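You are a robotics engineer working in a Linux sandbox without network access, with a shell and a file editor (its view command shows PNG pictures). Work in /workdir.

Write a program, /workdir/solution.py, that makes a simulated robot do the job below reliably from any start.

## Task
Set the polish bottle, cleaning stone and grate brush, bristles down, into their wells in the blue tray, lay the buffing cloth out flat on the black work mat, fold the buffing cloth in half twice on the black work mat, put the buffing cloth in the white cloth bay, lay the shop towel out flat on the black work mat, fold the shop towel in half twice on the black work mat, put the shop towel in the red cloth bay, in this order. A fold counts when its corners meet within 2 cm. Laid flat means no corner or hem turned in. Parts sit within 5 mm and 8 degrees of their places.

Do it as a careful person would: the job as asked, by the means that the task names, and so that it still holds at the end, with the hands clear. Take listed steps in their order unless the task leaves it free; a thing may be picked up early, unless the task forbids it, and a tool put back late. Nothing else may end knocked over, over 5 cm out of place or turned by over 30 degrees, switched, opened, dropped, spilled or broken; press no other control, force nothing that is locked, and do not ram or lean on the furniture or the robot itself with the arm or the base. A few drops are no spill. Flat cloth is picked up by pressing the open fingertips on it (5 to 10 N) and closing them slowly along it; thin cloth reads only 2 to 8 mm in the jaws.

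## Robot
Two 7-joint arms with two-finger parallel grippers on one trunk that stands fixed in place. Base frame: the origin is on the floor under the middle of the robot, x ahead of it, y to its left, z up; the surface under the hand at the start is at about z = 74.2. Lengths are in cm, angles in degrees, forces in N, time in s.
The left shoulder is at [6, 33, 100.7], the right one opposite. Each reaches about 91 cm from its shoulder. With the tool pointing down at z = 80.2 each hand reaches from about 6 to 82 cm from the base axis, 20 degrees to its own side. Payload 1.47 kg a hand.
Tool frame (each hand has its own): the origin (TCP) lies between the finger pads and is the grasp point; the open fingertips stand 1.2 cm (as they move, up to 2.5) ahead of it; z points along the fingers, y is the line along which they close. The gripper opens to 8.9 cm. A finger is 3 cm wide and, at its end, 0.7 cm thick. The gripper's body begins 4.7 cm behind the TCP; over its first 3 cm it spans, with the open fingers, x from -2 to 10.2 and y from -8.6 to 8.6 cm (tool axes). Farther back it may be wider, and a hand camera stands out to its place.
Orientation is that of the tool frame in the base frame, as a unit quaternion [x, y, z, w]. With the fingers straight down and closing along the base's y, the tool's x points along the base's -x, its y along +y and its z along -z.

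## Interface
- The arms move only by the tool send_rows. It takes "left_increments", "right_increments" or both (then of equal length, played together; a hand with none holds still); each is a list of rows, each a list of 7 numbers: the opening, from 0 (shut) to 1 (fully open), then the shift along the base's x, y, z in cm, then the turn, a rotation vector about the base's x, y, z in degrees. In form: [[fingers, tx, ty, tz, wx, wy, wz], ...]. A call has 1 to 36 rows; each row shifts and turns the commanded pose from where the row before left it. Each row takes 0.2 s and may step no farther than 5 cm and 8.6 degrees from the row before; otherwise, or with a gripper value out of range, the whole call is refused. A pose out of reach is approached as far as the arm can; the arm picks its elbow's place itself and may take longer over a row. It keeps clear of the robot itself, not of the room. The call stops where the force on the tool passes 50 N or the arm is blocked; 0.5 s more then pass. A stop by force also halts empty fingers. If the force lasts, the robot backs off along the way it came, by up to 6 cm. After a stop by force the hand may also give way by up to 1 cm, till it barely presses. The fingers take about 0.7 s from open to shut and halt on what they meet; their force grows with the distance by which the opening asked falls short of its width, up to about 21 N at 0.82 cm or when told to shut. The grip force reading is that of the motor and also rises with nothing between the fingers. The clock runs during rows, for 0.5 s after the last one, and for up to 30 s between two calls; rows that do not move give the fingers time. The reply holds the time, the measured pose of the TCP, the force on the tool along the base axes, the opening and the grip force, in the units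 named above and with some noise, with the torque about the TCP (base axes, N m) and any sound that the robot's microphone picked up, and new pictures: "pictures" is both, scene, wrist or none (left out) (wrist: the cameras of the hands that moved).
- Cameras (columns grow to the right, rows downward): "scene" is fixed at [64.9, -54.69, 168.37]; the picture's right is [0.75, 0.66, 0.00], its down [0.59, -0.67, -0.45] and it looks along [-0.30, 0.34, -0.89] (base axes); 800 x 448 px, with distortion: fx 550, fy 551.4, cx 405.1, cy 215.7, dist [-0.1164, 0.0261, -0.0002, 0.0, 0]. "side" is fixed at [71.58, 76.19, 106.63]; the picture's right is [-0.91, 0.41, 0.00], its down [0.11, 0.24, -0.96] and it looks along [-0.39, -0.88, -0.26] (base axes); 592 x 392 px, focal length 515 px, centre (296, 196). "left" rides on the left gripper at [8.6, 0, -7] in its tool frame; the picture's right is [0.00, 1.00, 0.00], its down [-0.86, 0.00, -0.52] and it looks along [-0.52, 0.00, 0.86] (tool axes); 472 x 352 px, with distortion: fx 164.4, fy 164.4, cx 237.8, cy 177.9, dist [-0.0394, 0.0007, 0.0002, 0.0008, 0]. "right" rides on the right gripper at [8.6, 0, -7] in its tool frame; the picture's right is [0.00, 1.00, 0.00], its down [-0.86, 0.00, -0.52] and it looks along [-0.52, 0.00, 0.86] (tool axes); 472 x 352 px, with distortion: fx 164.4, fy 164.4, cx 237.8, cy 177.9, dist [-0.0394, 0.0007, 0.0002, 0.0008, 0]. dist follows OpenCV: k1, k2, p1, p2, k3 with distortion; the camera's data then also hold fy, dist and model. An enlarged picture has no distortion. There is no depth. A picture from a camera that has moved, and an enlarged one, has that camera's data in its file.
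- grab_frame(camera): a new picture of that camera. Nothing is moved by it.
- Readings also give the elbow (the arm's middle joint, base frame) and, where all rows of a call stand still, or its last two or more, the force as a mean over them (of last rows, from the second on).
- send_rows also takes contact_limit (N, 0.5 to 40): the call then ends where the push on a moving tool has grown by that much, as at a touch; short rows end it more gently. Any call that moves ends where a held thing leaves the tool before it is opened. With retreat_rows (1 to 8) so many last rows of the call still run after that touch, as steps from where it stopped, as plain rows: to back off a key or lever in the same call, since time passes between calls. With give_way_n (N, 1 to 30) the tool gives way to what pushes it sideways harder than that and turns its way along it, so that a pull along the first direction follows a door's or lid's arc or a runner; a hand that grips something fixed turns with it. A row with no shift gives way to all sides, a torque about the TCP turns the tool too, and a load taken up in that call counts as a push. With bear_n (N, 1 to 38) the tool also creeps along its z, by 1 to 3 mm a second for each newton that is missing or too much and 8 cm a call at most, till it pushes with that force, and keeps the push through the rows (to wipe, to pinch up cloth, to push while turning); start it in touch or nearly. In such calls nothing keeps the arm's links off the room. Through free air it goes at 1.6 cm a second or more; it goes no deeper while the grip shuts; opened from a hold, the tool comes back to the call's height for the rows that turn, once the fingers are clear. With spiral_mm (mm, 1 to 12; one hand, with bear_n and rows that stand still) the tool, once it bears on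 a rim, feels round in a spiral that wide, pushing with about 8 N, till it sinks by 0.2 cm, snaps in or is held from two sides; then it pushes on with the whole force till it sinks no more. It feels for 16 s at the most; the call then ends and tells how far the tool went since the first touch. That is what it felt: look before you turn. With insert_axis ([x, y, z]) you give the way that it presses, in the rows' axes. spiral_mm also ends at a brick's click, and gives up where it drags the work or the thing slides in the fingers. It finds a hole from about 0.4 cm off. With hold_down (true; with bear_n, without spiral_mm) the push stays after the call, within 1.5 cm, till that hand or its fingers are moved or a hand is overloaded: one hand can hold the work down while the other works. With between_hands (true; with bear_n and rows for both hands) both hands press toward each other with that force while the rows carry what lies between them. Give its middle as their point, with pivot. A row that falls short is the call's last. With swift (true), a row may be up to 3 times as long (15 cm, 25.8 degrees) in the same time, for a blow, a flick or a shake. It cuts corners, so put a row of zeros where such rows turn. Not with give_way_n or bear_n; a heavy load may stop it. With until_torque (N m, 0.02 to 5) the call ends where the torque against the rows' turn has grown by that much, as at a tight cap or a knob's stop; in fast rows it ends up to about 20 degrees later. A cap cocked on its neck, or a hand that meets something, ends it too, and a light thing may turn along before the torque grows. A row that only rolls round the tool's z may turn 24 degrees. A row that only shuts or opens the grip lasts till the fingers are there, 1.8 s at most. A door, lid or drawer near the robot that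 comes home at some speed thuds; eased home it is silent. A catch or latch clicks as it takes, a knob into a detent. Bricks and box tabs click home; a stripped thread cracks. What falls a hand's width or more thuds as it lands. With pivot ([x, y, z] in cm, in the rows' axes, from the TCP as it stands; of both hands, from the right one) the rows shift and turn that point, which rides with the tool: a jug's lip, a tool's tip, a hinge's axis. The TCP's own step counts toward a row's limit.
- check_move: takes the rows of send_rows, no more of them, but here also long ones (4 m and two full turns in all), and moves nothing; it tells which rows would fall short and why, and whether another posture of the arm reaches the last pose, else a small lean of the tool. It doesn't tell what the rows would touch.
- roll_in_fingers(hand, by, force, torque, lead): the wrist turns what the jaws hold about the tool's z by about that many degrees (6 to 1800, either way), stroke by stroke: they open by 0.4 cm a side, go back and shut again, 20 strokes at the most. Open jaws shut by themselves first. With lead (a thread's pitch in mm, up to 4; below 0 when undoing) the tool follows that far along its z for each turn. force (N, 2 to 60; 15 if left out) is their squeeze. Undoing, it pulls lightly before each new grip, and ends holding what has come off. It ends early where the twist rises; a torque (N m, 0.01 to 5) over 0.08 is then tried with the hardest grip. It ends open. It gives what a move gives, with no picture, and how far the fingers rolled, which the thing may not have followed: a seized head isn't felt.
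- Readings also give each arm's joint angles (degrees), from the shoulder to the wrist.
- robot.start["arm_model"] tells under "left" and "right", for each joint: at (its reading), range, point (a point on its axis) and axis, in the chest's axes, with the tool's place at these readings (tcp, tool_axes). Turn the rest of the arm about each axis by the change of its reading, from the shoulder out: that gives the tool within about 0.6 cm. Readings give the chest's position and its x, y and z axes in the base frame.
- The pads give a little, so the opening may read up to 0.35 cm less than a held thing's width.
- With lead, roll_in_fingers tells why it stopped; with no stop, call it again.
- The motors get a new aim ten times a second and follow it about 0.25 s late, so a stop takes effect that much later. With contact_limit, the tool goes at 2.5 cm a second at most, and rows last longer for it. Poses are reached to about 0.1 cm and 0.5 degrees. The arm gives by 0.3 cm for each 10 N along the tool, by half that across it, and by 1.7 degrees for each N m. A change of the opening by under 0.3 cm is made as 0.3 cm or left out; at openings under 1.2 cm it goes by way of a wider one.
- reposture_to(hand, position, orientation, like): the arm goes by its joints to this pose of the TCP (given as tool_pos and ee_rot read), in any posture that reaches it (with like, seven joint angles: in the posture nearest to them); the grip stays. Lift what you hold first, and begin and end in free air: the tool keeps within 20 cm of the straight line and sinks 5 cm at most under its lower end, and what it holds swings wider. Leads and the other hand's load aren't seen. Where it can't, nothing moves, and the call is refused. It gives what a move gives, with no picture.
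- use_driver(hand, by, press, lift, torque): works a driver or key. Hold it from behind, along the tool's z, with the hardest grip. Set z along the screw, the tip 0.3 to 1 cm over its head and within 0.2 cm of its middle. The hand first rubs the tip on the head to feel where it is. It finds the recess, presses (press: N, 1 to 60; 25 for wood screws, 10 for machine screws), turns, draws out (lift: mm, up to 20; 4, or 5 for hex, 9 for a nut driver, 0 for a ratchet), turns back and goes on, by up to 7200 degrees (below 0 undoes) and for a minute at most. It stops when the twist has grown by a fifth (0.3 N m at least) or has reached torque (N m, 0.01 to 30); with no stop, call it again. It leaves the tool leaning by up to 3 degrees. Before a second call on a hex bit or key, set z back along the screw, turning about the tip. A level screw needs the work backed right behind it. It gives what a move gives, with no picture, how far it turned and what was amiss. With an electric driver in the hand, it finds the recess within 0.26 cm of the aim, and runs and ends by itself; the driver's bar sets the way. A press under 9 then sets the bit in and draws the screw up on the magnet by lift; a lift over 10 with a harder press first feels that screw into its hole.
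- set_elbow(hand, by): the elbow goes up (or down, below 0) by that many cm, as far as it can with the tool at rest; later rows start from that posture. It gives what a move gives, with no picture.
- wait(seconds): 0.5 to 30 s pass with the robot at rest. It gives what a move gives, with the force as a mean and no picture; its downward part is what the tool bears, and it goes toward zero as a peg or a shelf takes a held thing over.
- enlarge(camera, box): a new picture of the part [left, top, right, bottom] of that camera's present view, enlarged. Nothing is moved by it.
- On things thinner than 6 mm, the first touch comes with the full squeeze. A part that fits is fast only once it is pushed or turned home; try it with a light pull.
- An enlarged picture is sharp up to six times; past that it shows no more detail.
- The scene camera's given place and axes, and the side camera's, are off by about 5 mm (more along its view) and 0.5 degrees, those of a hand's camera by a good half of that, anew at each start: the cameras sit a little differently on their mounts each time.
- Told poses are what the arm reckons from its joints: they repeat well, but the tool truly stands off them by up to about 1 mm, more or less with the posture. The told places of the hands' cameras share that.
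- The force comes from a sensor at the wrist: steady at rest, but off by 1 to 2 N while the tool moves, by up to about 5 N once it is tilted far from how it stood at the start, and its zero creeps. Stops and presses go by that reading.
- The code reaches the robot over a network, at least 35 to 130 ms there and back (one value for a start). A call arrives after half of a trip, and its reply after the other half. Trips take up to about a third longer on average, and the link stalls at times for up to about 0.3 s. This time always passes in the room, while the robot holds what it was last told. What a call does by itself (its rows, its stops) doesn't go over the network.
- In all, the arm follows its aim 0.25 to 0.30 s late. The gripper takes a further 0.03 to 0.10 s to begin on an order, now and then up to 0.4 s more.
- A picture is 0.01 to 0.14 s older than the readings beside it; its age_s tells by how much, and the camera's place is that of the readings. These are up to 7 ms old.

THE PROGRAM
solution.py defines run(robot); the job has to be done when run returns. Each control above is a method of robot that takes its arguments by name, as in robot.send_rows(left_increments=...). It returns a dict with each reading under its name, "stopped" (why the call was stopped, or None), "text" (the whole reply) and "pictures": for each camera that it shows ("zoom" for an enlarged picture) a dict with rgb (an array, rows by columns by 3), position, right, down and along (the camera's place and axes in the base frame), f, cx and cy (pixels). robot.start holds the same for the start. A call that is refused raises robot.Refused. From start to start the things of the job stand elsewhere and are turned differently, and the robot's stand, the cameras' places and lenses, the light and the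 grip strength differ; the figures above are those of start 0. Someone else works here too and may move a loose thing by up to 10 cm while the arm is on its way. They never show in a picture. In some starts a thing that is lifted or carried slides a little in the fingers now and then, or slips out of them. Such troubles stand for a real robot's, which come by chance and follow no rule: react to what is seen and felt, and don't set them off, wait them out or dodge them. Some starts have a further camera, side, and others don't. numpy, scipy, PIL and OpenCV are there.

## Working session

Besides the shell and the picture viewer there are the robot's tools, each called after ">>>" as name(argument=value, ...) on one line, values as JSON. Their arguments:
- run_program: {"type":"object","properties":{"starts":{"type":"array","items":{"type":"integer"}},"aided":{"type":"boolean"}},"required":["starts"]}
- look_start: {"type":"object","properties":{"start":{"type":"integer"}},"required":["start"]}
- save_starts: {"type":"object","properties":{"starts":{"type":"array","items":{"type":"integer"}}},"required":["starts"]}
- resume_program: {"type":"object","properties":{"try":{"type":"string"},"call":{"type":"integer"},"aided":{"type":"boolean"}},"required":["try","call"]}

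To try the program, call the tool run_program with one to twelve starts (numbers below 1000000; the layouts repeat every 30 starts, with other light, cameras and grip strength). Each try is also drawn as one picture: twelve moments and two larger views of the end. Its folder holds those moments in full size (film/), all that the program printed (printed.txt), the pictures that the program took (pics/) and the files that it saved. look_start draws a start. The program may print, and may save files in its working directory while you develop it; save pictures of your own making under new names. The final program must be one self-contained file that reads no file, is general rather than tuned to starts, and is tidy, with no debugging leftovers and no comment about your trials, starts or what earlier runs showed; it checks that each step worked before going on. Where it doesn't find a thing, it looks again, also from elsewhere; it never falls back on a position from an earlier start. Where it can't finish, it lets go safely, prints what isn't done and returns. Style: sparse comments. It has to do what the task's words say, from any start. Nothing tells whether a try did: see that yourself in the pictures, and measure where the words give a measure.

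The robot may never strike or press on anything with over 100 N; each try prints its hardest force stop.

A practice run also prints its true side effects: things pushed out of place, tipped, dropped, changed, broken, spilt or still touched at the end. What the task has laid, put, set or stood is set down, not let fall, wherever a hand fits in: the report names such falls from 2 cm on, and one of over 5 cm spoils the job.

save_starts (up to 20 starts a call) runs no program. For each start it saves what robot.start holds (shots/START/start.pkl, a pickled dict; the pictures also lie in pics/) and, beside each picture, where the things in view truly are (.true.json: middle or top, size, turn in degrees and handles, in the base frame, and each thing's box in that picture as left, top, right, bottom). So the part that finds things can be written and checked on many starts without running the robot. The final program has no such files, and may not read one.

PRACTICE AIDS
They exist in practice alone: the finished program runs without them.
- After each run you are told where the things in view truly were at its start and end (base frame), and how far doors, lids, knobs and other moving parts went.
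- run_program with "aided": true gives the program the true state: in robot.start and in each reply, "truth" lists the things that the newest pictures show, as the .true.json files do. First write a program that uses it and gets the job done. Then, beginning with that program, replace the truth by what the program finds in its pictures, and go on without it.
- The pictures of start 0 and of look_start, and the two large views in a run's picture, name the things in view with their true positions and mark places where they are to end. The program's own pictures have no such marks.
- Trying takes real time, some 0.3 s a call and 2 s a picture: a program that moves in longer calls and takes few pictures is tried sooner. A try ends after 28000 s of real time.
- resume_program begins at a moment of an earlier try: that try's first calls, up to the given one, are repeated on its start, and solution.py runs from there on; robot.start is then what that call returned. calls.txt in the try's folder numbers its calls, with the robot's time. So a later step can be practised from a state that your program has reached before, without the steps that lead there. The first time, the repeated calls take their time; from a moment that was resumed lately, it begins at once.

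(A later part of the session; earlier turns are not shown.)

```bash
cd /workdir; cat dev/tb.py; cat src/p0_head.py src/p2_things.py src/p3_body.py src/p5_sheets.py
```

```text
"""tb.py RUN tint stages: corner offsets from c0 as (hem, open edge) outward, in mm"""
import sys, re, glob, ast, numpy as np
run, tint, stages = sys.argv[1], sys.argv[2], sys.argv[3].split(',')
for d in sorted(sum((glob.glob(f'/workdir/runs/{r}_*') for r in run.split(',')), []), key=lambda d: (d[:17], int(d.split('start')[1]))):
    out, cur = [d.split('start')[1].rjust(2)], None
    for l in open(d + '/log.txt'):
        w = l.split()
        if l.startswith('RESULT variant') and 'v' in stages: out.append(','.join(str(v) for v in ast.literal_eval(l[15:]).values()))
        if l.startswith('pack ('): cur = 'yellow' if 'buffing' in l else 'green'
        if cur != tint: continue
        if l.startswith('PRINT') and 'P' in stages: out.append('!' + l.split(': ', 1)[-1][:28].strip() + '!')
        if not l.startswith('RESULT'): continue
        if w[1] == 'hook' and w[2] in stages: out.append(f'{w[2][0].upper()}{w[5 if w[2] == "left" else 4]}')
        if w[1] == 'weave' and 'weave' in stages: out.append('w' + re.sub(r'\s+', ' ', l[15:].strip()).replace('score ', '').replace('guess-c', 'g').replace('err ', ''))
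        if w[1] == tint and w[2] in stages:
            if w[2] == 'fold1': out.append(f'1:{w[4]}{w[5]}'); continue
            rel = np.array(ast.literal_eval(w[7])); inbay = w[2] in ('bay', 'square', 'over', 'end'); s = 1 if tint == 'green' else -1
            r = np.c_[s * rel[:, 1], s * rel[:, 0], rel[:, 2]] if inbay else np.c_[-rel[:, 0], rel[:, 1], rel[:, 2]]
            r = np.round(r * 10).astype(int)
            out.append(f'{w[2][:3]}({r[0,0]},{r[0,1]},{r[0,2]}|{r[1,0]},{r[1,1]},{r[1,2]}|{r[2,0]},{r[2,1]}){w[9]}')
    print(' '.join(out))
"""Packs the grill care kit: three parts into their wells, two cloths folded twice into their bays."""
from collections import Counter

import cv2
import numpy as np
from scipy.spatial.transform import Rotation

HANDS = ('left', 'right')
TABLE, MAT, STRIP, WELL_FLOOR, TRAY_TOP = 74.0, 74.2, 76.35, 74.4, 77.0
UP = np.array([0., 0., 1.])


class Trouble(Exception):
    """A step could not be done."""


def vec(*v):
    return np.hstack(v).astype(float)


def norm(v):
    return float(np.linalg.norm(v))


def unit(v):
    return np.asarray(v, float) / max(norm(v), 1e-9)


def bearing(v):
    return float(np.degrees(np.arctan2(v[1], v[0])))


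def toward(angle):
    return vec(np.cos(np.radians(angle)), np.sin(np.radians(angle)))


def turn(*rotvec):
    return Rotation.from_rotvec(vec(*rotvec), degrees=True).as_matrix()


def wrap(angle, period=360):
    return (angle + period / 2) % period - period / 2


class Part:
    """A part's own frame lies in its middle, x along its length, z up when it stands as it should."""

    def __init__(self, name, size, well, model, tint, grip_height):
        self.name, self.size, self.well, self.model = name, vec(size), vec(well), model
        self.tint, self.grip_height = tint, grip_height

    def resting(self, xy, angle, lie, floor=MAT):
        axes = turn(0, 0, angle) @ turn(LIES[lie])
        return Pose(vec(xy, floor + np.abs(axes[2]) @ self.size / 2), axes)


LIES = {'upright': (0, 0, 0), 'side': (90, 0, 0), 'end': (0, 90, 0), 'back': (180, 0, 0)}
BOTTLE = Part('polish bottle', (3.8, 3.8, 11.9), (-12.78, 9.58), Model([
    layers((circle(1.15), 4.25), (circle(1.15), 5.95)),
    layers((circle(1.75), -5.95), (circle(1.9), -5.7), (circle(1.9), 2.7), (circle(1.7), 3.5), (circle(1.1), 4.2))]), 'blue', 7.6)
STONE = Part('cleaning stone', (7.1, 3.1, 4.2), (-4.08, 9.58), Model(faces=box_faces(7.05, 3.05, 4.2)), 'grey', 4.2)
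BRUSH = Part('grate brush', (14.1, 2.9, 3.8), (9.42, 9.58), Model([
    layers((rectangle(14.1, 2.2), -.3), (rectangle(14.1, 2.9), .1), (rectangle(14.1, 2.9), 1.5), (rectangle(14.1, 2.2), 1.9))]), 'tan', 4.2)
PARTS = (BOTTLE, STONE, BRUSH)
WELL_RIMS = [circle(1.97, BOTTLE.well, 24), rectangle(7.27, 3.3, STONE.well), rectangle(14.3, 3.1, BRUSH.well)]
WELLS = Model(rings=[layers((rim, 0)) for rim in WELL_RIMS])
TRAY_RIM = rectangle(36.4, 25.2)
TRAY_HULL = layers((TRAY_RIM, TABLE - STRIP), (TRAY_RIM, 0), (rectangle(36.4, 18.8, (0, -3.2)), TRAY_TOP - STRIP))
MAT_RIM = rectangle(36, 33.6)
WORK_MAT = Model(rings=[layers((MAT_RIM, 0))], spacing=1)
WHITE_BAY, RED_BAY, BAY_SIZE = vec(-9, -3.2), vec(9, -3.2), vec(17.6, 18)


def figures(part):
    """For each way a part can lie: its height above the floor, edges and colours as seen from above, and the turns to try."""
    half, whole = np.arange(0, 180, 7.5), np.arange(0, 360, 7.5)
    if part is BOTTLE:
        cap = rectangle(1.3, 1.6, (5.1, 0))
        return {'upright': (11.9, [circle(1.15, sides=6)], [(circle(.8), 'blue')], [0]),
                'end': (2.2, [rectangle(9.6, 3.9, (-1.15, 0))], [(cap, 'blue'), (rectangle(1, 1.6, (3.1, 0)), 'white')], whole)}
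    if part is STONE:
        return {lie: (z, [rectangle(a, b)], [(rectangle(a - 1.4, b - 1.4), 'grey')], half)
                for lie, (a, b, z) in {'upright': (7.1, 3.1, 4.2), 'side': (7.1, 4.2, 3.1), 'end': (4.2, 3.1, 7.1)}.items()}
    block = rectangle(14.1, 2.2, (0, -.8))
    return {'upright': (3.6, [rectangle(14.1, 2.9)], [(rectangle(13, 2), 'tan')], half),
            'side': (2.6, [block], [(rectangle(13, 1.4, (0, -.8)), 'tan')], whole),
            'back': (2, [rectangle(14.1, 2.9)], [(rectangle(13, 2.9), 'tan')], half),
            'end': (14.1, [rectangle(2.2, 2.9, (.8, 0))], [(rectangle(1.6, 2.2, (.8, 0)), 'tan')], whole)}


# ---------------------------------------------------------------- the arms

SHOULDER = {'left': vec(6, 33), 'right': vec(6, -33)}
SIDE = {'left': 1, 'right': -1}
FULL_WIDTH = 8.9
FINGERS_DOWN = np.diag([-1., 1., -1.])


def tool_axes(yaw, lean=(0, 0)):
    """Yaw 0 has the camera toward the robot; lean is the level vector, in degrees, along which the fingers point."""
    return turn(lean[1], -lean[0], 0) @ turn(0, 0, yaw) @ FINGERS_DOWN


def finger_reach(width):
    """How far the fingertips stand ahead of the TCP."""
    return np.sqrt(5.4 ** 2 - (max(width - 1.9, 0) / 2) ** 2) - 2.88


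def spare_reach(hand, place):
    """How much farther the upright tool could go from its shoulder."""
    return np.sqrt(72.3 ** 2 - max(place[2] - 77, 0) ** 2) - norm(place[:2] - SHOULDER[hand])


def reaching_lean(hand, place):
    return unit(place[:2] - SHOULDER[hand]) * np.clip((1 - spare_reach(hand, place)) / .38, 0, 35)


def wrist_yaw(hand, place, yaw, period=360, near=None):
    """The yaw, among those that differ by the period, that the wrist reaches best."""
    middle = bearing(place[:2] - SHOULDER[hand]) + SIDE[hand] * 172
    options = [yaw + k * period for k in range(-12, 13)]
    allowed = [a for a in options if abs(a - middle) < 168] or [min(options, key=lambda a: abs(a - middle))]
    return min(allowed, key=lambda a: abs(a - (middle if near is None else near)))


class Body:
    def __init__(self, robot):
        self.robot, self.now = robot, robot.start
        self.width = {h: self.opening(h) if self.opening(h) > 5 else 0 for h in HANDS}
        self.mounts = {h: Mount() for h in HANDS}

    def place(self, hand):
        return vec(self.now[hand + '_tool_pos'])

    def axes(self, hand):
        return Rotation.from_quat(self.now[hand + '_ee_rot']).as_matrix()

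    def opening(self, hand):
        return self.now[hand + '_opening']

    def force(self, hand):
        return vec(self.now[hand + '_ft_force'])

    def lean(self, hand):
        z = self.axes(hand)[:, 2]
        return unit(z[:2]) * np.degrees(np.arctan2(norm(z[:2]), -z[2]))

    def yaw(self, hand):
        lean = self.lean(hand)
        yaw = bearing(-turn(-lean[1], lean[0], 0) @ self.axes(hand)[:, 0])
        wound = bearing(self.place(hand)[:2] - SHOULDER[hand]) + SIDE[hand] * (171 + self.now[hand + '_joint angles'][6])
        return wound + wrap(yaw - wound)

    def call(self, control, **arguments):
        try:
            self.now = getattr(self.robot, control)(**arguments)
        except self.robot.Refused as refusal:
            raise Trouble(f'{control} was refused: {refusal}')
        return self.now

    def call_camera(self, control, hand, **arguments):
        return next(iter(getattr(self.robot, control)(camera=hand, **arguments)['pictures'].values()))

    def look(self, hand):
        return View(self.call_camera('grab_frame', hand), self.mounts[hand], self.opening(hand))

    def plan(self, paths, step, spin):
        """Rows for each hand's stations, which may give: to, by, z, yaw, lean, width and the least number of rows."""
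        at = {h: dict(to=self.place(h), yaw=self.yaw(h), lean=self.lean(h), width=self.width[h]) for h in paths}
        rows = {h: [] for h in paths}
        for index in range(max(map(len, paths.values()))):
            goal, count = {}, 1
            for h, path in paths.items():
                station = path[index] if index < len(path) else {}
                g = goal[h] = {key: station.get(key, value) for key, value in at[h].items()}
                g['to'], g['lean'] = vec(g['to']) + station.get('by', 0), vec(g['lean'])
                g['to'][2] = station.get('z', g['to'][2])
                swing = abs(g['yaw'] - at[h]['yaw']) + norm(g['lean'] - at[h]['lean'])
                count = max(count, station.get('rows', 1), int(np.ceil(max(norm(g['to'] - at[h]['to']) / step, swing / spin) - .02)))
            for h, g in goal.items():
                poses = [{key: value + (g[key] - value) * k / count for key, value in at[h].items()} for k in range(count + 1)]
                for a, b in zip(poses, poses[1:]):
                    twist = Rotation.from_matrix(tool_axes(b['yaw'], b['lean']) @ tool_axes(a['yaw'], a['lean']).T)
                    rows[h].append(vec(np.clip(b['width'] / FULL_WIDTH, 0, 1), b['to'] - a['to'], twist.as_rotvec(degrees=True)).tolist())
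            at = goal
        return rows, at

    def move(self, paths, step=4.5, spin=8.2, may_empty=False, **options):
        """Moves the hands together; tells whether a touch ended it, and raises Trouble for any other early end."""
        rows, goal = self.plan(paths, step, spin)
        for first in range(0, max(map(len, rows.values())), 36):
            self.call('send_rows', **{h + '_increments': r[first:first + 36] for h, r in rows.items()}, **options)
            self.width.update({h: r[first:first + 36][-1][0] * FULL_WIDTH for h, r in rows.items()})
            stop = self.now['stopped']
            if stop and 'as much as was asked' in stop:
                return True
            if stop and may_empty and 'left the tool' in stop:
                return False
            if stop:
                raise Trouble(stop)
        free = slice(2) if 'bear_n' in options else slice(3)
        if any(norm((self.place(h) - g['to'])[free]) > 1.2 for h, g in goal.items()):
            raise Trouble('a hand fell short of its place')
        return False

    def go(self, hand, *stations, **options):
        return self.move({hand: stations}, **options)

    def raise_elbow(self, hand, play=35):
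        """Brings the arm back into the upright plane through its hand: clear of the walls and of its joints' ends."""
        joints = self.now[hand + '_joint angles']
        if abs(joints[2]) > play or abs(joints[4]) > min(play, 15):
            like = [bearing(self.place(hand)[:2] - SHOULDER[hand]), joints[1] * np.cos(np.radians(joints[2])), 0, joints[3], 0, *joints[5:]]
            try:
                self.call('reposture_to', hand=hand, position=self.place(hand).tolist(), orientation=self.now[hand + '_ee_rot'], like=like)
            except Trouble:
                return False
        return True

    def fly(self, goals, height=92):
        """Takes empty hands, over everything on the table, to their goals: a place and a yaw each."""
        paths = {}
        for h, (place, yaw) in goals.items():
            here, there = self.place(h), vec(place[:2], max(place[2], height))
            rise = vec(here[:2], max(here[2], height))
            paths[h] = [dict(to=rise, lean=reaching_lean(h, rise)), dict(to=there, yaw=yaw, lean=reaching_lean(h, there))]
            if place[2] < height:
                paths[h].append(dict(to=place, lean=reaching_lean(h, place)))
        if all(self.place(h)[2] > height - .5 for h in goals):
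            paths = {h: path[1:] for h, path in paths.items()}
        self.move(paths)
        for h in goals:
            self.raise_elbow(h)




# ---------------------------------------------------------------- cloths as seen

CLOTH = 27.8
NEAR_RIGHT, FAR_RIGHT, FAR_LEFT, NEAR_LEFT = range(4)
BITE = 3.4


class Cloth:
    """The bite is the breadth of edge that buckles up cleanly when two layers are pinched."""

    def __init__(self, name, tint, bay, bite):
        self.name, self.tint, self.bay, self.bite = name, tint, bay, bite


CLOTHS = (Cloth('buffing cloth', 'yellow', WHITE_BAY, BITE), Cloth('shop towel', 'green', RED_BAY, 2.7))


def leftward(v):
    return vec(-v[1], v[0])


class Sheet:
    """A cloth's outline from above. Side k runs counter-clockwise from corner k to the next."""

    def __init__(self, rim, views, is_whole):
        self.rim, self.views, self.is_whole = rim, views, is_whole
        self.area = cv2.contourArea(np.float32(rim))
        box = cv2.boxPoints(cv2.minAreaRect(np.float32(rim)))
        self.centre = vec(box.mean(0))
        tips = sorted(box, key=lambda p: (bearing(p - self.centre) + 180) % 360)
        for k in list(range(4)) * 3:
            tips[k] = rim[(rim @ leftward(tips[k - 1] - tips[(k + 1) % 4])).argmax()]
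        self.tips = np.roll(tips, -np.argmin(np.sum(tips, 1)), 0)
        self.outs = np.array([-leftward(unit(self.tips[(k + 1) % 4] - self.tips[k])) for k in range(4)])
        self.corners = np.array([self.full_corner(k) for k in range(4)])
        self.sides = np.linalg.norm(np.roll(self.corners, -1, 0) - self.corners, axis=1)
        self.gaps = np.array([np.linalg.norm(rim - corner, axis=1).min() for corner in self.corners])

    def full_corner(self, k):
        """Where the corner would be if none of it were turned in."""
        near, outs = self.rim[np.linalg.norm(self.rim - self.tips[k], axis=1) < 5], self.outs[[k - 1, k]]
        return np.linalg.lstsq(outs, (near @ outs.T).max(0), rcond=.05)[0]

    def edge(self, place, out):
        """The outermost point of the cloth in front of a finger at this place."""
        ahead = self.rim[np.abs((self.rim - place) @ leftward(out)) < 1.2]
        return place + out * ((ahead - place) @ out).max() if len(ahead) else place

    def ways_out(self, k):
        """The outward directions at corner k: across the near or far hem, and across the right or left one."""
        return self.outs[[(3, 0), (1, 0), (1, 2), (3, 2)][k], ]

    def measures(self, depth, width, play):
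        """Whether it is a rectangle so deep, away from the robot, and so wide."""
        return np.abs(self.sides - (depth, width, depth, width)).max() < play and self.gaps.max() < play + .3


def find_sheet(cloth, views, grid, z):
    shown, weights = np.zeros(grid.shape), np.zeros(grid.shape)
    for view in views:
        rgb, seen = view.plan(grid, z)
        weight = seen / (((grid.xy - view.place[:2]) ** 2).sum(-1) + (view.place[2] - z) ** 2) ** 3
        shown, weights = shown + weight * colour(cloth.tint, rgb), weights + weight
    mask = cv2.morphologyEx(np.uint8(shown > .6 * weights), cv2.MORPH_CLOSE, np.ones((5, 5)))
    contours = cv2.findContours(mask, cv2.RETR_EXTERNAL, cv2.CHAIN_APPROX_NONE)[0]
    rim = max(contours, key=cv2.contourArea, default=None)
    if rim is None or cv2.contourArea(rim) * grid.cell ** 2 < 20:
        return None
    columns, rows = rim[:, 0].T
    is_whole = cv2.erode(np.uint8(weights > 0), np.ones((5, 5)))[rows, columns].all()
    return Sheet(grid.xy[rows, columns], views, is_whole)


def raised_corners(cloth, view, corner, ways):
    """Where the bright lines of up to two upturned edges, which run along ways[0], end; the clearer one comes first."""
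    steps = Grid((-7, -6), (3.5, 3.5), .04)
    rgb = view.sample(view.project(np.dstack([corner + steps.xy @ ways, np.full(steps.shape, MAT + 1.3)]))[0])
    glow = cv2.GaussianBlur(np.log(rgb[..., 1]), (0, 0), sigmaX=.7, sigmaY=2)
    ridge = (glow - np.maximum(np.roll(glow, 4, 1), np.roll(glow, -4, 1))) * (np.roll(colour(cloth.tint, rgb), 5, 1) > .2)
    merit = np.clip(ridge, 0, .09) - .027
    ends = []
    for _ in range(2):
        total = merit.copy()
        for row in range(1, len(total)):
            last = total[row - 1]
            total[row] += np.maximum(last, np.maximum(np.roll(last, 1), np.roll(last, -1)) - .012)
        row, column = np.unravel_index(total.argmax(), total.shape)
        if total.max() < 1:
            break
        ends.append(corner + steps.xy[row, column] @ ways)
        for row in range(row, -1, -1):
            column += total[row, max(column - 1, 0):column + 2].argmax() - (column > 0)
            merit[row, max(column - 5, 0):column + 6] = -.027
    return ends


def widest_gap(points):
    return np.linalg.norm(points[:, None] - points, axis=-1).max()


def room_within(points, pose, size):
    """How far these points keep inside a rectangle."""
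    return (size / 2 - np.abs((points - pose.place[:2]) @ pose.axes[:2, :2])).min()
```

```bash
cd /workdir; python3 dev/tb.py 096,097,098 green v,fold1,right,left,fold2,scooped,over,bay,square,P | cut -c1-420; cat dev/sl.sh
```

```text
 1 40
 2 40 1:[-0.6,0.4,1.2][0.2,0.2,1.2] R0.24 L0.27 fol(-10,9,4|-9,17,0|4,-1)2.2 S0.56 bay(-13,1,4|-14,15,0|0,-2)2.2 squ(1,20,2|-5,28,0|1,-1)3.0
 4 40
 5 40 1:[-0.5,0.4,1.3][0.2,0.2,1.1] R0.23 L0.27 fol(-11,3,5|-7,10,2|2,0)1.4 S0.42 bay(-23,-15,6|-27,1,3|-11,0)2.8 squ(-8,1,9|-15,12,0|-7,4)1.9
 7 40 1:[-0.5,0.2,1.2][-0.2,0.1,1.1] R0.22 L0.3 fol(-4,11,4|-2,17,0|2,0)1.8 S0.48 bay(-10,2,5|-14,15,0|-4,0)2.1 squ(5,22,3|-6,27,0|2,8)2.8
11 40 1:[1.4,-0.4,0.9][-1.5,-0.8,0.6] R0.15 L0.3 fol(-133,-132,18|-11,15,0|16,-15)19.2 S0.67 bay(-144,-134,6|-7,-7,4|13,-17)19.7 squ(-141,-131,11|1,10,1|19,3)20.9
12 40 1:[-0.9,0.6,1.3][0.3,0.6,1.2] !the cloth is not in the fing! 1:[-1.9,0.2,0.6][-1.3,-0.1,0.2] R1.04 L0.32 !a hand fell short of its pla! !a hand fell short of its pla! !a hand fell short of its pla! !a hand fell short of its pla! !a hand fell short of its pla! !a hand fell short of its pla! !a hand fell short of its pla! !a hand fell short of its pla!
15 40 1:[-0.6,0.3,1.4][-0.7,0.2,1.5] R0.24 L0.99 fol(-6,8,8|-1,19,0|13,1)2.4 S0.4 bay(-7,-19,8|-4,-3,2|12,-6)2.3 squ(4,1,9|7,13,0|18,4)1.9
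20 0 1:[-0.3,0.3,1.3][0.2,0.5,1.2] R0.23 L0.27 fol(-8,5,5|-3,11,0|0,1)1.1 S0.46 bay(-13,-16,7|-16,-3,4|-7,-2)2.2 squ(2,5,5|-3,17,2|-1,10)1.7
25 0 1:[-0.3,0.3,1.3][0.1,0.7,1.1] R0.37 L0.33 fol(-9,1,7|-4,10,1|2,3)1.2 S0.41 bay(-14,-20,6|-16,0,3|-3,1)2.5 squ(0,1,9|-3,14,4|0,6)1.5
 0  1:[-0.4,0.0,1.2][-0.4,-0.2,1.1] R0.35 L0.16 !there is no room for both ha! !there is no room for both ha! !there is no room for both ha! !there is no room for both ha! !there is no room for both ha! !there is no room for both ha!
 1  1:[-0.6,0.6,1.3][0.5,0.4,1.1] R0.31 L0.27 fol(3,-5,5|8,1,0|-5,2)1.4 S0.43 bay(-6,-24,6|-10,-7,4|-10,-1)2.5 squ(6,-6,5|2,10,7|-4,10)1.9
 3  1:[-0.5,0.2,1.3][-0.1,0.1,1.1] R1.08 L0.28 fol(-105,-104,35|-1,4,9|4,-1)15.3 S0.48 bay(-104,-118,23|-19,-3,8|-8,0)15.9 squ(-102,-101,18|-9,14,12|0,14)15.5
 4 
 8  1:[-0.8,0.2,1.3][0.0,0.8,1.1] R1.09 L0.31 fol(-12,-8,6|5,5,4|6,5)2.2 S0.47 bay(-10,-28,6|-1,-6,5|2,-1)3.0 squ(4,-10,6|8,8,5|8,9)2.0
 9  1:[-0.1,-0.1,1.1][-0.3,0.1,1.1] R0.88 L0.31 fol(-3,-10,6|4,5,2|5,-1)1.7 S0.44 bay(-19,-25,6|-13,-7,5|-3,-5)3.2 squ(-2,-7,7|-3,12,4|5,13)2.1
10  1:[-0.2,0.3,1.4][-0.1,0.6,1.2] R1.08 L0.29 fol(-85,-112,27|1,1,12|4,4)14.8 S0.48 bay(-89,-126,25|-17,-3,13|-8,3)15.6 squ(-86,-112,22|-7,9,19|-7,11)14.6
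13  1:[-1.0,0.6,1.2][0.4,0.5,1.2] R0.4 L0.26 fol(-4,2,6|5,7,1|-1,2)1.1 S0.4 bay(-12,-19,6|-12,2,4|-2,1)2.3 squ(-1,-2,7|-4,10,3|1,6)1.3
14  1:[-0.4,-0.1,1.0][-0.1,0.1,1.2] R0.33 L0.23 fol(-4,-1,6|-1,8,0|3,-1)1.1 S0.36 bay(-12,-22,6|-12,2,4|-4,2)2.6 squ(-1,-4,6|-6,11,3|-1,6)1.6
16  1:[-0.6,0.0,1.2][-0.5,-0.1,1.1] R0.84 L0.29 fol(-6,-11,7|8,2,3|7,-4)2.0 S0.44 bay(-14,-25,6|-7,-5,3|-1,-2)2.9 squ(1,-8,9|1,10,4|5,11)2.0
19  1:[-0.6,0.4,1.4][0.0,0.2,1.1] R0.99 L0.28 fol(-9,-20,8|5,5,7|2,-1)2.9 S0.36 bay(-9,-47,7|-5,-13,8|4,-12)4.8 squ(3,-30,5|6,2,16|8,2)3.4
26  1:[-0.7,0.2,1.2][0.0,0.2,1.1] R1.08 L0.28 fol(-98,-107,27|6,0,9|1,0)15.0 S0.63 bay(-97,-129,22|-4,-15,8|2,-8)16.3 squ(-93,-113,24|5,6,12|9,11)16.2
 2 0,6.5 1:[-0.1,-0.2,1.2][0.0,0.3,1.1] R0.24 L0.24 fol(2,-1,6|3,7,3|2,1)0.9 sco(1,-10,6|2,5,3|2,1)1.5 ove(-5,31,26|-15,20,4|-12,21)4.1 bay(-11,-19,6|-22,2,4|-16,5)2.5 squ(-6,-2,4|-19,11,3|-14,11)2.2
 5 1.1,6.5 1:[-0.2,-0.1,1.3][-0.1,0.2,1.1] R0.23 L0.27 fol(2,-1,6|4,7,3|2,0)0.9 sco(3,-15,6|-1,3,3|0,2)1.9 ove(12,24,26|2,16,6|7,15)3.7 bay(0,-22,7|-7,-3,5|-2,-2)2.3 squ(-8,-1,13|-12,7,1|-6,2)1.5
 6 0,5.4 1:[2.2,-0.6,0.9][3.9,0.2,0.4] 1:[-2.0,-0.4,0.2][-2.1,-0.9,1.4] 1:[0.6,-0.8,1.3][-1.1,-0.5,1.4] R0.2 L0.29 fol(-129,-110,23|-7,21,2|13,-13)18.0 sco(-132,-108,31|-6,16,0|15,-14)17.9 ove(-37,24,87|-4,15,-10|11,8)10.3 bay(-35,-77,4|-5,13,4|11,-18)9.5 squ(13,11,29|8,25,28|23,8)3.8
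 7 1.1,5.4 1:[-0.3,0.1,1.2][-0.1,0.2,1.1] R0.7 !the two layers are not both! 1:[-0.5,0.1,0.1][-0.2,-0.2,1.1] R0.22 L0.3 fol(-1,-3,5|5,4,1|2,-2)1.0 sco(6,-18,4|3,0,3|2,-1)1.9 ove(-14,33,9|-16,25,-7|-12,23)3.7 bay(-24,-5,7|-23,9,4|-17,8)2.5 squ(2,3,5|-1,17,1|-4,16)1.7
11 0,4.4 1:[0.1,-0.1,1.2][0.2,0.4,1.1] R0.22 L0.3 fol(2,0,4|-4,23,0|6,-4)2.9 sco(3,-12,4|-5,22,0|5,-3)3.5 ove(-1,27,23|-11,10,-14|1,17)4.2 bay(1,-21,4|-11,12,10|3,-10)3.6 squ(5,6,22|-5,6,7|11,-5)2.3 squ(-5,8,28|-12,6,8|9,-3)3.0
12 1.1,4.4 1:[0.8,-0.1,1.4][1.1,0.1,1.6] 1:[-1.3,-0.2,1.1][-1.3,-0.5,1.1] R0.23 !the two layers are not both! 1:[-0.6,-0.4,1.1][-1.3,-0.6,1.0] 1:[0.3,-0.2,1.2][0.8,0.3,1.4] R0.2 L0.29 fol(-97,-121,24|3,-4,2|-4,4)15.7 sco(-94,-123,18|1,3,1|-7,14)16.3 ove(-44,43,49|-56,41,-93|-121,-58)20.1 bay(-29,-26,-13|-90,20,-29|-105,-92)14.3 squ(4,-17,13|-80,4,-32|-100,-106)14.9
15 0,6.5 1:[-0.2,0.2,1.2][0.7,0.4,1.2] R0.24 L0.24 fol(-1,-4,5|-3,11,0|3,-4)1.6 sco(-1,-16,11|-4,4,7|0,-13)2.1 ove(-9,32,29|-12,14,6|-7,18)4.4 bay(-14,-22,6|-21,1,3|-10,-2)2.7 squ(-4,-2,8|-13,12,0|-8,3)1.8
16 1.1,6.5
17 0,5.4 1:[-0.6,0.2,1.2][0.5,0.7,1.1] R0.83 !the two layers are not both! 1:[-0.8,0.4,0.1][0.4,0.6,1.1] R0.25 L0.29 !a hand fell short of its pla! !a hand fell short of its pla! !a hand fell short of its pla! !a hand fell short of its pla! !stopped in row 9 (right hand! !stopped in row 4 (left hand)! !stopped in row 4 (right hand!
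18 1.1,5.4 1:[0.7,0.1,1.5][0.0,-0.5,1.0] R0.0 !the two layers are not both! 1:[1.1,1.1,1.0][-0.2,-0.5,1.0] 1:[-0.5,0.1,1.2][0.1,-1.1,1.1] R0.21 L0.35 fol(-101,-110,22|-6,-4,2|8,-18)15.1 sco(-96,-115,32|-12,4,0|7,-11)15.3 ove(-91,31,142|-8,18,-4|10,9)17.1 bay(-103,-124,31|-6,6,0|11,-18)16.5 squ(-33,-24,76|-14,-4,4|0,-11)8.6 squ(-34,-17,74|-14,-4,5|0,-10)8.3 squ(-30,-14,73|-14,-4,4|0,-10)8.0
20 0,4.4 1:[-0.2,-0.1,1.2][0.2,0.4,1.1] R0.23 L0.27 fol(1,-2,4|-3,17,0|4,-3)2.1 sco(8,-18,4|-3,7,2|3,1)2.7 ove(-12,18,23|-16,7,-3|3,11)3.2 bay(-7,-23,5|-16,3,6|7,-4)2.8 squ(5,-3,4|-7,14,1|8,0)2.1
21 1.1,4.4 1:[-0.7,0.0,1.1][-0.9,0.2,1.2] R0.25 L0.32 fol(-2,16,5|4,25,-2|17,-4)3.2 sco(6,16,5|4,27,-2|17,-2)3.2 ove(-1,20,-4|-8,18,-24|7,18)3.1 bay(-1,6,7|-2,24,0|9,-6)3.3 squ(4,18,9|1,29,0|11,-4)3.5 squ(5,17,9|1,29,0|12,-3)3.4 squ(5,18,8|1,29,0|12,-3)3.4
# sl.sh run_start 'from' 'to' width
sed -n "/$2/,/$3/p" /workdir/runs/$1/log.txt | grep -v "^STATE\|CLOSE2\|^TAG\| look \| zoom " | sed -E "s/ ey [-0-9]+ j7 [-0-9]+ J\[[^]]*\]//g; s/\[area[^)]*\)/../; s/ +/ /g; s/\[ /[/g; s/, /,/g; s/ send//" | cut -c1-${4:-170}
```

```bash
cd /workdir; grep -n -B6 -A3 "passed its limit" runs/099_start18/log.txt | cut -c1-330 | head -40; echo; grep -n -B6 -A3 "passed its limit" runs/099_start10/log.txt | cut -c1-330 | head -30; tail -30 runs/099_start3/log.txt | cut -c1-250
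```

```text
689-second_fold ([area 401 corners [[36.6, -15.4], [51.1, -15.4], [48.9, 13.4], [34.5, 12.7]] sides [14.5  28.93 14.45 28.27] gaps [0.12 0.41 0.54 0.56]])
690-aim ([area 401 corners [[36.6, -15.4], [51.1, -15.4], [48.9, 13.4], [34.5, 12.7]] sides [14.5  28.93 14.45 28.27] gaps [0.12 0.41 0.54 0.56]] )
691-   #322 t548.7 send  r [ 38.9  -14.73  86.06] F[0.4, 0.4, 0.0] op 2.42 gf 0.1 ey -33 j7 -150 J[41, -8, -12, 145, -3] 
692-   #323 look right
693- -> aim {right:[[ 39.  -15.2] yaw 1]}
694-pinch ({right:[[ 39.  -15.2] yaw 1]})
695:   #324 t550.1 send  r [ 39.08 -14.54  80.13] F[0.5, 0.7, 1.5] op 3.99 gf 0.1 ey -30 j7 -156 J[42, 1, -13, 148, 4] 3 (right hand): the force on the tool passed its limit at 50
696:PRINT shop towel: stopped in row 3 (right hand): the force on the tool passed its limit at 50 N (the readings are from after the stop); the commanded pose is now the measured one
697-withdraw ()
698-   #325 t551.8 send  l [37.28  2.29 92.06] F[-0.8, 0.2, -0.2] op 2.34 gf 0.0 ey 30 j7 134 J[27, -3, 17, 128, 1] 
699-   #326 t554.7 send  l [41.99 38.09 97.95] F[-0.8, -0.1, -0.2] op 2.34 gf 0.0 ey 38 j7 1 J[20, -23, -25, 136, -10] 

676-second_fold ([area 386 corners [[35.0, -15.6], [49.1, -15.5], [48.0, 13.3], [34.0, 13.2]] sides [14.07 28.83 14.03 28.79] gaps [0.22 0.62 0.55 0.86]])
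677-aim ([area 386 corners [[35.0, -15.6], [49.1, -15.5], [48.0, 13.3], [34.0, 13.2]] sides [14.07 28.83 14.03 28.79] gaps [0.22 0.62 0.55 0.86]] )
678-   #332 t559.8 send  r [ 36.59 -14.93  86.06] F[0.2, 0.1, 0.0] op 0.0 gf 21.2 ey -34 j7 -149 J[39, -12, -8, 149, -3] 
679-   #333 look right
680- -> aim {right:[[ 36.55 -15.03] yaw 1]}
681-pinch ({right:[[ 36.55 -15.03] yaw 1]})
682:   #334 t561.3 send  r [ 36.6  -14.37  79.97] F[0.2, -0.1, 1.0] op 4.0 gf 0.1 ey -31 j7 -152 J[40, -3, -9, 152, 2] 3 (right hand): the force on the tool passed its limit at 50
683:PRINT shop towel: stopped in row 3 (right hand): the force on the tool passed its limit at 50 N (the readings are from after the stop); the commanded pose is now the measured one
684-withdraw ()
685-   #335 t563.3 send  l [36.79  2.75 92.09] F[0.0, -0.1, -0.1] op 1.8 gf 0.0 ey 30 j7 134 J[25, -4, 19, 129, 2] 
686-   #336 t566.4 send  l [41.98 38.14 97.91] F[-0.8, 0.0, 0.2] op 1.8 gf 0.1 ey 37 j7 0 J[19, -23, -24, 136, -10] 
 -> inspect [area 373 corners [[41.6, -14.5], [55.6, -15.9], [54.1, 12.7], [40.5, 12.5]] sides [14.1  28.59 13.56 26.99] gaps [0.25 0.79 0.68 0.46]]
RESULT green fold1 #478 [0.0,-0.2,1.3] [0.3,-0.2,1.0] max 1.3
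RESULT   seen area 373 sides [14.1 28.6 13.6 27. ] gaps [0.3 0.8 0.7 0.5] corners [[41.6,-14.5],[55.6,-15.9],[54.1,12.7],[40.5,12.5]]
STATE 478 {'tray': ([55.50453174975898, -32.105528618993596, 76.34992460285586], -0.0147726722073603), 'mat': ([55.57553640663007, -1.0807966335204824, 74.1999676310878], 0.10911350088327727), 'mounts': {'left': ([-0.1541499675666717, -0.216235727267
true_up ([area 373 corners [[41.6, -14.5], [55.6, -15.9], [54.1, 12.7], [40.5, 12.5]] sides [14.1  28.59 13.56 26.99] gaps [0.25 0.79 0.68 0.46]])
   #479 t806.8 send  l [42.8   1.89 92.  ] F[0.3, 0.2, 0.7] op 1.8 gf 0.1 ey 28 j7 131 J[26, 5, 15, 119, -2] r [ 44.34 -21.8   92.01] F[0.0, -0.2, -0.5] op 1.84 gf 0.1 ey -33 j7 -73 J[18, -10, -2, 136, 0] 
   #480 look right
   #481 zoom right
CLOSE2 green fold1 right 481 [42.19, -15.34] [[-1.0, -0.029], [-0.078, -0.997]]
   #482 look left
   #483 zoom left
CLOSE2 green fold1 left 483 [40.78, 12.35] [[-1.0, -0.029], [0.011, 1.0]]
RESULT   hem right [0.0,0.0]
RESULT   hem left [-0.2,-0.1]
 -> true_up False
second_fold ([area 373 corners [[41.6, -14.5], [55.6, -15.9], [54.1, 12.7], [40.5, 12.5]] sides [14.1  28.59 13.56 26.99] gaps [0.25 0.79 0.68 0.46]])
aim ([area 373 corners [[41.6, -14.5], [55.6, -15.9], [54.1, 12.7], [40.5, 12.5]] sides [14.1  28.59 13.56 26.99] gaps [0.25 0.79 0.68 0.46]] )
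   #484 t810.1 send  r [ 43.98 -14.12  85.95] F[-0.1, 0.2, 0.0] op 1.84 gf 0.2 ey -31 j7 -149 J[27, 0, 0, 136, 0] 
   #485 look right
 -> aim {right:[[ 44.   -13.94] yaw -4]}
pinch ({right:[[ 44.   -13.94] yaw -4]})
   #486 t811.6 send  r [ 44.12 -13.35  77.44] F[-0.3, 0.0, 0.0] op 3.96 gf 0.1 ey -28 j7 -152 J[26, 12, 1, 139, 4] 
   #487 t813.6 send  r [ 43.97 -13.41  76.89] F[-0.1, 0.2, 0.3] op 3.96 gf 0.1 ey -28 j7 -152 J[26, 13, 1, 139, 4] 
   #488 t816.6 send {'bear_n': 6} r [ 44.24 -12.1   76.87] F[-1.2, -5.1, 7.9] op 0.56 gf 4.4 ey -28 j7 -156 J[24, 14, 4, 139, 9] 
   #489 t817.6 send  r [ 44.16 -11.96  76.9 ] F[0.9, -1.7, 2.4] op 0.44 gf 1.4 ey -28 j7 -156 J[24, 14, 4, 139, 9] 
   #490 t818.6 send  r [ 44.11 -11.96  76.89] F[0.8, -1.5, 2.5] op 0.24 gf 27.2 ey -28 j7 -156 J[24, 14, 4, 139, 9] 
   #491 zoom right
      true [[40.6,12.4,74.3],[42.5,-11.8,75.6],[42.1,-11.9,77.0],[40.9,12.2,75.3]] d [24.3  1.5 24.2  1.1 24.5 24.1] open 0.48 top 77.0
RESULT   hook right op 0.24 1.8 gf 27.2
PRINT shop towel: the two layers are not both in the fingers
```

```bash
cd /workdir; awk '/^pack \(shop/{f=1} f' runs/099_start0/log.txt | sed -n '/^second_fold/,/fold2/p' | grep -v "^STATE\|CLOSE2\|^TAG" | sed -E "s/ ey [-0-9]+ j7 [-0-9]+ J\[[^]]*\]//g; s/ +/ /g; s/\[ /[/g; s/, /,/g; s/ send//" | cut -c1-220; sed -n '/def second_fold/,/def shows\|def scoop/p' dev/p6_098.py
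```

```text
second_fold ([area 351 corners [[28.7,-23.6],[43.2,-23.1],[38.7,4.0],[26.5,4.5]] sides [14.43 27.43 12.23 28.23] gaps [0.32 1.31 0.31 0.42]])
aim ([area 351 corners [[28.7,-23.6],[43.2,-23.1],[38.7,4.0],[26.5,4.5]] sides [14.43 27.43 12.23 28.23] gaps [0.32 1.31 0.31 0.42]] )
 #307 t507.9 r [30.58 -22.96 86.1 ] F[0.0,0.1,0.5] op 2.43 gf 0.2 
 #308 t508.9 repo {'hand': 'right','position': [30.58,-22.96,86.1],'orientation': [-0.017,1.0,-0.004,0.0],'like': [22.21815700245595,np.float64(-32.3428911199513),0,164.7,0,50.1,-144.8]} r [30.6 -23. 86.1] F[0.0,-0.2,0.7
 #309 look right
 -> aim {right:[[30.54 -23.49] yaw 2]}
pinch ({right:[[30.54 -23.49] yaw 2]})
 #310 t510.2 r [30.52 -22.81 77.48] F[-0.1,0.3,0.0] op 3.97 gf 0.1 
 #311 t511.4 r [30.54 -22.99 76.87] F[-0.1,-0.2,0.2] op 3.97 gf 0.1 
 #312 t514.5 {'bear_n': 6} r [30.51 -21.53 76.84] F[0.4,-2.3,3.8] op 0.7 gf 1.9 
 #313 t515.5 r [30.42 -21.53 76.91] F[0.6,-0.3,0.9] op 0.64 gf 0.8 
 #314 t516.5 r [30.42 -21.55 76.94] F[0.1,-1.1,1.9] op 0.29 gf 19.7 
 #315 zoom right
 true [[27.4,4.2,74.3],[30.0,-21.4,75.6],[28.9,-21.4,75.8],[26.5,3.3,75.3]] d [25.8 1.1 24.8 1.6 25.7 24.9] open 0.47 top 77.3
RESULT hook right op 0.29 2.43 gf 19.7
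 #316 t517.9 r [29.8 -21.5 77.29] F[-0.4,0.2,0.9] op 0.26 gf 19.9 
aim ([area 351 corners [[28.7,-23.6],[43.2,-23.1],[38.7,4.0],[26.5,4.5]] sides [14.43 27.43 12.23 28.23] gaps [0.32 1.31 0.31 0.42]] 4)
 #317 t521.5 l [41.38 -21.8 86.06] F[0.1,-0.3,0.1] op 2.43 gf 0.1 
 #318 look left
 true [[27.4,4.2,74.3],[29.7,-21.5,75.9],[28.6,-21.5,75.7],[26.4,3.2,75.3]] d [25.9 1.1 24.8 1.7 25.8 24.9] open 0.47 top 77.2
 -> aim {left:[[41.38 -23.76] yaw 182]}
pinch ({left:[[41.38 -23.76] yaw 182]})
 #319 t522.9 l [41.33 -22.78 77.35] F[0.1,-0.1,-0.3] op 4.67 gf 0.1 
 #320 t524.1 l [41.32 -22.84 76.78] F[0.2,-0.3,0.4] op 4.67 gf 0.1 
 #321 t527.1 {'bear_n': 6} l [41.22 -21.42 76.86] F[-0.8,-3.3,5.1] op 1.02 gf 9.1 
 #322 t528.1 l [41.21 -21.19 76.85] F[-0.4,-1.8,2.8] op 0.99 gf 8.3 
 #323 t528.9 l [41.18 -21.15 77.04] F[-0.8,-0.1,5.8] op 0.58 gf 14.5 
RESULT hook left op 0.26 0.58 gf 19.8
 #324 t530.1 l [41.83 -19.97 79.62] F[0.3,-0.5,-0.4] op 0.29 gf 8.9 r [29.81 -20.5 80.21] F[-0.5,0.2,0.6] op 0.26 gf 19.8 
 #325 look right
 true [[27.4,4.2,74.3],[29.7,-20.5,78.9],[28.6,-20.5,78.7],[26.4,3.0,75.3]] d [25.2 1.1 23.8 1.9 25.1 24. ] open 0.45 top 80.0
RESULT behind 0.0 16
 #326 t534.2 l [41.02 1.42 78.31] F[0.2,-0.6,0.0] op 0.29 gf 8.7 r [29.14 2.5 78.31] F[-0.2,0.0,0.8] op 0.26 gf 19.8 
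 #327 t538.8 l [41.09 5.66 81.92] F[0.5,-0.9,0.0] op 2.37 gf 0.0 r [29.26 5.97 82.06] F[-0.5,0.3,0.3] op 2.43 gf 0.1 
 #328 t539.8 l [45.78 5.85 85.96] F[0.6,0.0,-0.3] op 2.37 gf 0.0 r [25.22 5.8 86.05] F[-0.1,0.0,0.4] op 2.43 gf 0.1 
 #329 t543.2 l [42.08 37.95 97.98] F[0.2,-0.3,0.0] op 2.37 gf 0.0 
 #330 t547.3 r [28.71 3.29 81.56] F[-0.3,0.5,0.8] op 0.0 gf 15.0 
inspect ()
 #331 t551.3 l [39.97 9.68 94.03] F[0.1,-0.2,-0.2] op 2.37 gf 0.0 r [40.15 -14.37 93.9 ] F[0.3,0.3,0.5] op 0.0 gf 15.0 
 #332 look left
 true [[27.4,4.2,74.3],[28.6,4.0,74.7],[28.4,6.4,74.1],[26.3,3.0,75.4]] d [1.3 2.5 4.2 2. 2.4 2.6] open 0.29 top 77.4
 #333 look right
 -> inspect [area 208 corners [[25.4,-9.5],[41.0,-9.2],[41.2,4.3],[26.7,6.8]] sides [15.63 13.51 14.69 16.37] gaps [0.96 0.75 0.86 1.87]]
RESULT green fold2 #333 c0 [27.4,4.2,74.3] rel [[1.2,-0.2,0.4],[1.0,2.2,-0.2],[-1.1,-1.2,1.1]] max 4.2 xy 4.0
    def second_fold(self, cloth, sheet):
        """Right end onto left end. The hands lean apart, to have room so close together."""
        start, goal = (self.lower_corner(sheet, k) for k in (NEAR_RIGHT, NEAR_LEFT))
        out, far, bite = sheet.outs[0], leftward(sheet.outs[0]), cloth.bite
        self.pinch(self.aim(cloth, sheet, lambda s: {'right': Grip(s.edge(start + far * INSET, out), out, bearing(far), 2, bite)}))
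        HOOK(self, 'right')
        inset = (self.place('right')[:2] - start) @ far
        if not .18 < self.opening('right') < .75 or self.shows(cloth, [start + far * a - out * b for a in (.8, 1.4, 2, 2.6) for b in (.3, .7, 1.1, 1.5)]):
            raise Trouble('the two layers are not both in the fingers')
        self.go('right', dict(by=vec(-far * .65, 0), z=77.3, lean=far * 15, rows=3))
        place = sheet.corners[FAR_RIGHT] - far * 1.8
        self.pinch(self.aim(cloth, sheet, lambda s: {'left': Grip(s.edge(place, out), out, bearing(far) + 180, 2, LONG_BITE)}, 4))
        HOOK(self, 'left')
        self.check_pinch(HANDS)
        leans, short = {'left': -14, 'right': 12}, {'left': 0, 'right': LONG_BITE - bite}
        self.move({h: [dict(by=vec(-out + far * (.6 if h == 'left' else .1), 3), lean=far * leans[h])] for h in HANDS}, step=2)
        paths, ahead = {}, sheet.outs[2]
        across = -leftward(ahead)
        for h in HANDS:
            line = goal + across * (inset + .4 - short['right'] * .5 + (self.place(h) - self.place('right'))[:2] @ far)
            paths[h] = [dict(to=vec(line - ahead * (s + short[h] * (s - CLOTH / 2) / 18), z), yaw=bearing(across) + 180 * (h == 'left'),
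                             lean=across * leans[h] - ahead * lean) for s, z, lean in FLIP]
        self.last_seen = sheet.centre + ahead * CLOTH / 4
        self.move(paths, step=2)
        self.check_pinch(HANDS)
        self.smooth_off(ahead, {'left': (3.9, 1.2), 'right': (bite + .5, .45)})
        self.move({h: [dict(by=vec(-far * leans[h] / 3, 4), lean=(0, 0))] for h in HANDS})
        if bite == LONG_BITE:
            self.park('left')
            HOOK(self, 'untouched')
            low = MAT + finger_reach(0) + .8
            self.go('right', *[dict(to=vec(goal + across * INSET - ahead * s, low + up), width=0, rows=rows)
                               for s, up, rows in ((6, 4, 1), (6, .2, 3), (5, 0, 2), (1.5, 0, 6), (.8, .8, 2), (.8, 4, 1))], may_empty=True)

    def shows(self, cloth, spots):
```

```bash
cd /workdir; ls -lt dev | head -70; ls runs | sed 's/_start.*//' | sort | uniq -c | awk '{printf "%s:%s ", $2, $1}'; df -h . | tail -1
```

```text
total 596
-rw-r--r-- 1 agent agent  2587 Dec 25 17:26 mock.py
-rw-r--r-- 1 agent agent   432 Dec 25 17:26 mv.sh
-rw-r--r-- 1 agent agent  2522 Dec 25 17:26 r8.py
-rw-r--r-- 1 agent agent 26803 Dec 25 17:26 p6_098.py
-rw-r--r-- 1 agent agent   690 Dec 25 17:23 c0.py
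-rw-r--r-- 1 agent agent  1253 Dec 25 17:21 le2.py
-rw-r--r-- 1 agent agent   876 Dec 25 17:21 le.py
-rw-r--r-- 1 agent agent  1226 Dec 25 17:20 cu2.py
-rw-r--r-- 1 agent agent  1318 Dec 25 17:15 cu.py
-rw-r--r-- 1 agent agent  1600 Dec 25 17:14 wv2.py
-rw-r--r-- 1 agent agent   263 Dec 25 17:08 sl.sh
-rw-r--r-- 1 agent agent  1681 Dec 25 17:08 tb.py
-rw-r--r-- 1 agent agent   365 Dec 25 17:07 r2.sh
-rw-r--r-- 1 agent agent  2442 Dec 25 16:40 r7.py
-rw-r--r-- 1 agent agent  3825 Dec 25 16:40 p5_097.py
-rw-r--r-- 1 agent agent 23669 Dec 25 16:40 p6_097.py
-rw-r--r-- 1 agent agent  2433 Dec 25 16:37 wv.py
-rw-r--r-- 1 agent agent  1504 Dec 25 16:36 cr.py
-rw-r--r-- 1 agent agent  1782 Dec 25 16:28 cl.py
-rw-r--r-- 1 agent agent   517 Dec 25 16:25 rr.sh
-rw-r--r-- 1 agent agent  2479 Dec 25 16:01 r6.py
-rw-r--r-- 1 agent agent 23563 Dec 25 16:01 p6_096.py
-rw-r--r-- 1 agent agent  1989 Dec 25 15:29 r5.py
-rw-r--r-- 1 agent agent 16480 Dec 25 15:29 p6_092.py
-rw-r--r-- 1 agent agent   863 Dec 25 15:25 rf.py
-rw-r--r-- 1 agent agent  2293 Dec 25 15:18 z4.py
-rw-r--r-- 1 agent agent  2070 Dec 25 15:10 z3.py
-rw-r--r-- 1 agent agent  1724 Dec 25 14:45 r4.py
-rw-r--r-- 1 agent agent   438 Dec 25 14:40 z2.py
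-rw-r--r-- 1 agent agent   460 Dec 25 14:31 z1.py
-rw-r--r-- 1 agent agent   447 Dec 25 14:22 y9.py
-rw-r--r-- 1 agent agent  7110 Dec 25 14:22 dbg.py
-rw-r--r-- 1 agent agent  1427 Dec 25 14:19 y8.py
-rw-r--r-- 1 agent agent  2342 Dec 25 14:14 y7.py
-rw-r--r-- 1 agent agent  1416 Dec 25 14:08 y6.py
-rw-r--r-- 1 agent agent  2372 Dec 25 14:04 y5.py
-rw-r--r-- 1 agent agent  1455 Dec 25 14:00 y4.py
-rw-r--r-- 1 agent agent  1549 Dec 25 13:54 y3.py
-rw-r--r-- 1 agent agent  1682 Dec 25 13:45 y2.py
-rw-r--r-- 1 agent agent  1616 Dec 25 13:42 y1.py
-rw-r--r-- 1 agent agent   302 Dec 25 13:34 zz.sh
-rw-r--r-- 1 agent agent   520 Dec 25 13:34 pin.sh
-rw-r--r-- 1 agent agent   439 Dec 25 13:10 x4.py
-rw-r--r-- 1 agent agent  1104 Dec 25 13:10 r3.py
-rw-r--r-- 1 agent agent   698 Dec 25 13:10 ms.sh
-rw-r--r-- 1 agent agent   908 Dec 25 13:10 states.py
-rw-r--r-- 1 agent agent   306 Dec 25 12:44 res.sh
-rw-r--r-- 1 agent agent  1059 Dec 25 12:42 tw.py
-rw-r--r-- 1 agent agent 13469 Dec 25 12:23 p6_hang.py
-rw-r--r-- 1 agent agent  1231 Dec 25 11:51 x7.py
-rw-r--r-- 1 agent agent  1106 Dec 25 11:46 x9.py
-rw-r--r-- 1 agent agent  1042 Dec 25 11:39 x8.py
-rw-r--r-- 1 agent agent   330 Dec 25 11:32 q.sh
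-rw-r--r-- 1 agent agent   936 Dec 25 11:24 x6.py
-rw-r--r-- 1 agent agent  1100 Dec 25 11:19 x5.py
-rw-r--r-- 1 agent agent 13348 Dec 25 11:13 p6_old.py
-rw-r--r-- 1 agent agent   824 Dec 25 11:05 x3.py
-rw-r--r-- 1 agent agent  1008 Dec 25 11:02 x2.py
-rw-r--r-- 1 agent agent   235 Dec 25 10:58 zs.sh
-rw-r--r-- 1 agent agent   365 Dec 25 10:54 x1.py
-rw-r--r-- 1 agent agent   395 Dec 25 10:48 rs.sh
-rw-r--r-- 1 agent agent   328 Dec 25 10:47 lg.sh
-rw-r--r-- 1 agent agent  1761 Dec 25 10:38 sv.py
-rw-r--r-- 1 agent agent   740 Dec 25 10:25 r1.py
-rw-r--r-- 1 agent agent   805 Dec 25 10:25 t7.py
-rw-r--r-- 1 agent agent   474 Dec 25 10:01 t6.py
-rw-r--r-- 1 agent agent   500 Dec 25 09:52 ey.py
-rw-r--r-- 1 agent agent   965 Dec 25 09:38 r2.py
-rw-r--r-- 1 agent agent  1691 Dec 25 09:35 pv.py
003:1 004:1 005:1 006:1 007:1 008:1 009:1 010:1 011:1 012:1 013:1 014:1 015:1 016:1 017:1 018:1 019:1 020:1 021:1 022:1 023:1 024:1 025:1 026:1 027:1 028:1 029:1 030:1 031:1 032:1 033:1 034:1 035:1 036:1 037:1 038:1 039:1 040:1 041:1 042:1 043:1 044:1 045:1 046:1 047:1 048:12 049:4 050:3 051:10 052:5 053:2 054:6 055:3 056:1 057:1 058:1 059:1 060:1 061:1 062:1 063:1 064:1 065:1 066:1 067:1 068:1 069:1 070:1 071:1 072:1 073:1 074:1 075:1 076:4 077:1 078:1 079:1 080:1 081:1 082:1 083:1 084:1 085:1 086:1 087:1 088:1 089:1 090:1 091:1 092:8 093:1 094:1 095:1 096:10 097:12 098:12 099:12 /dev/vda        252G  7.5G   74G  10% /
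```

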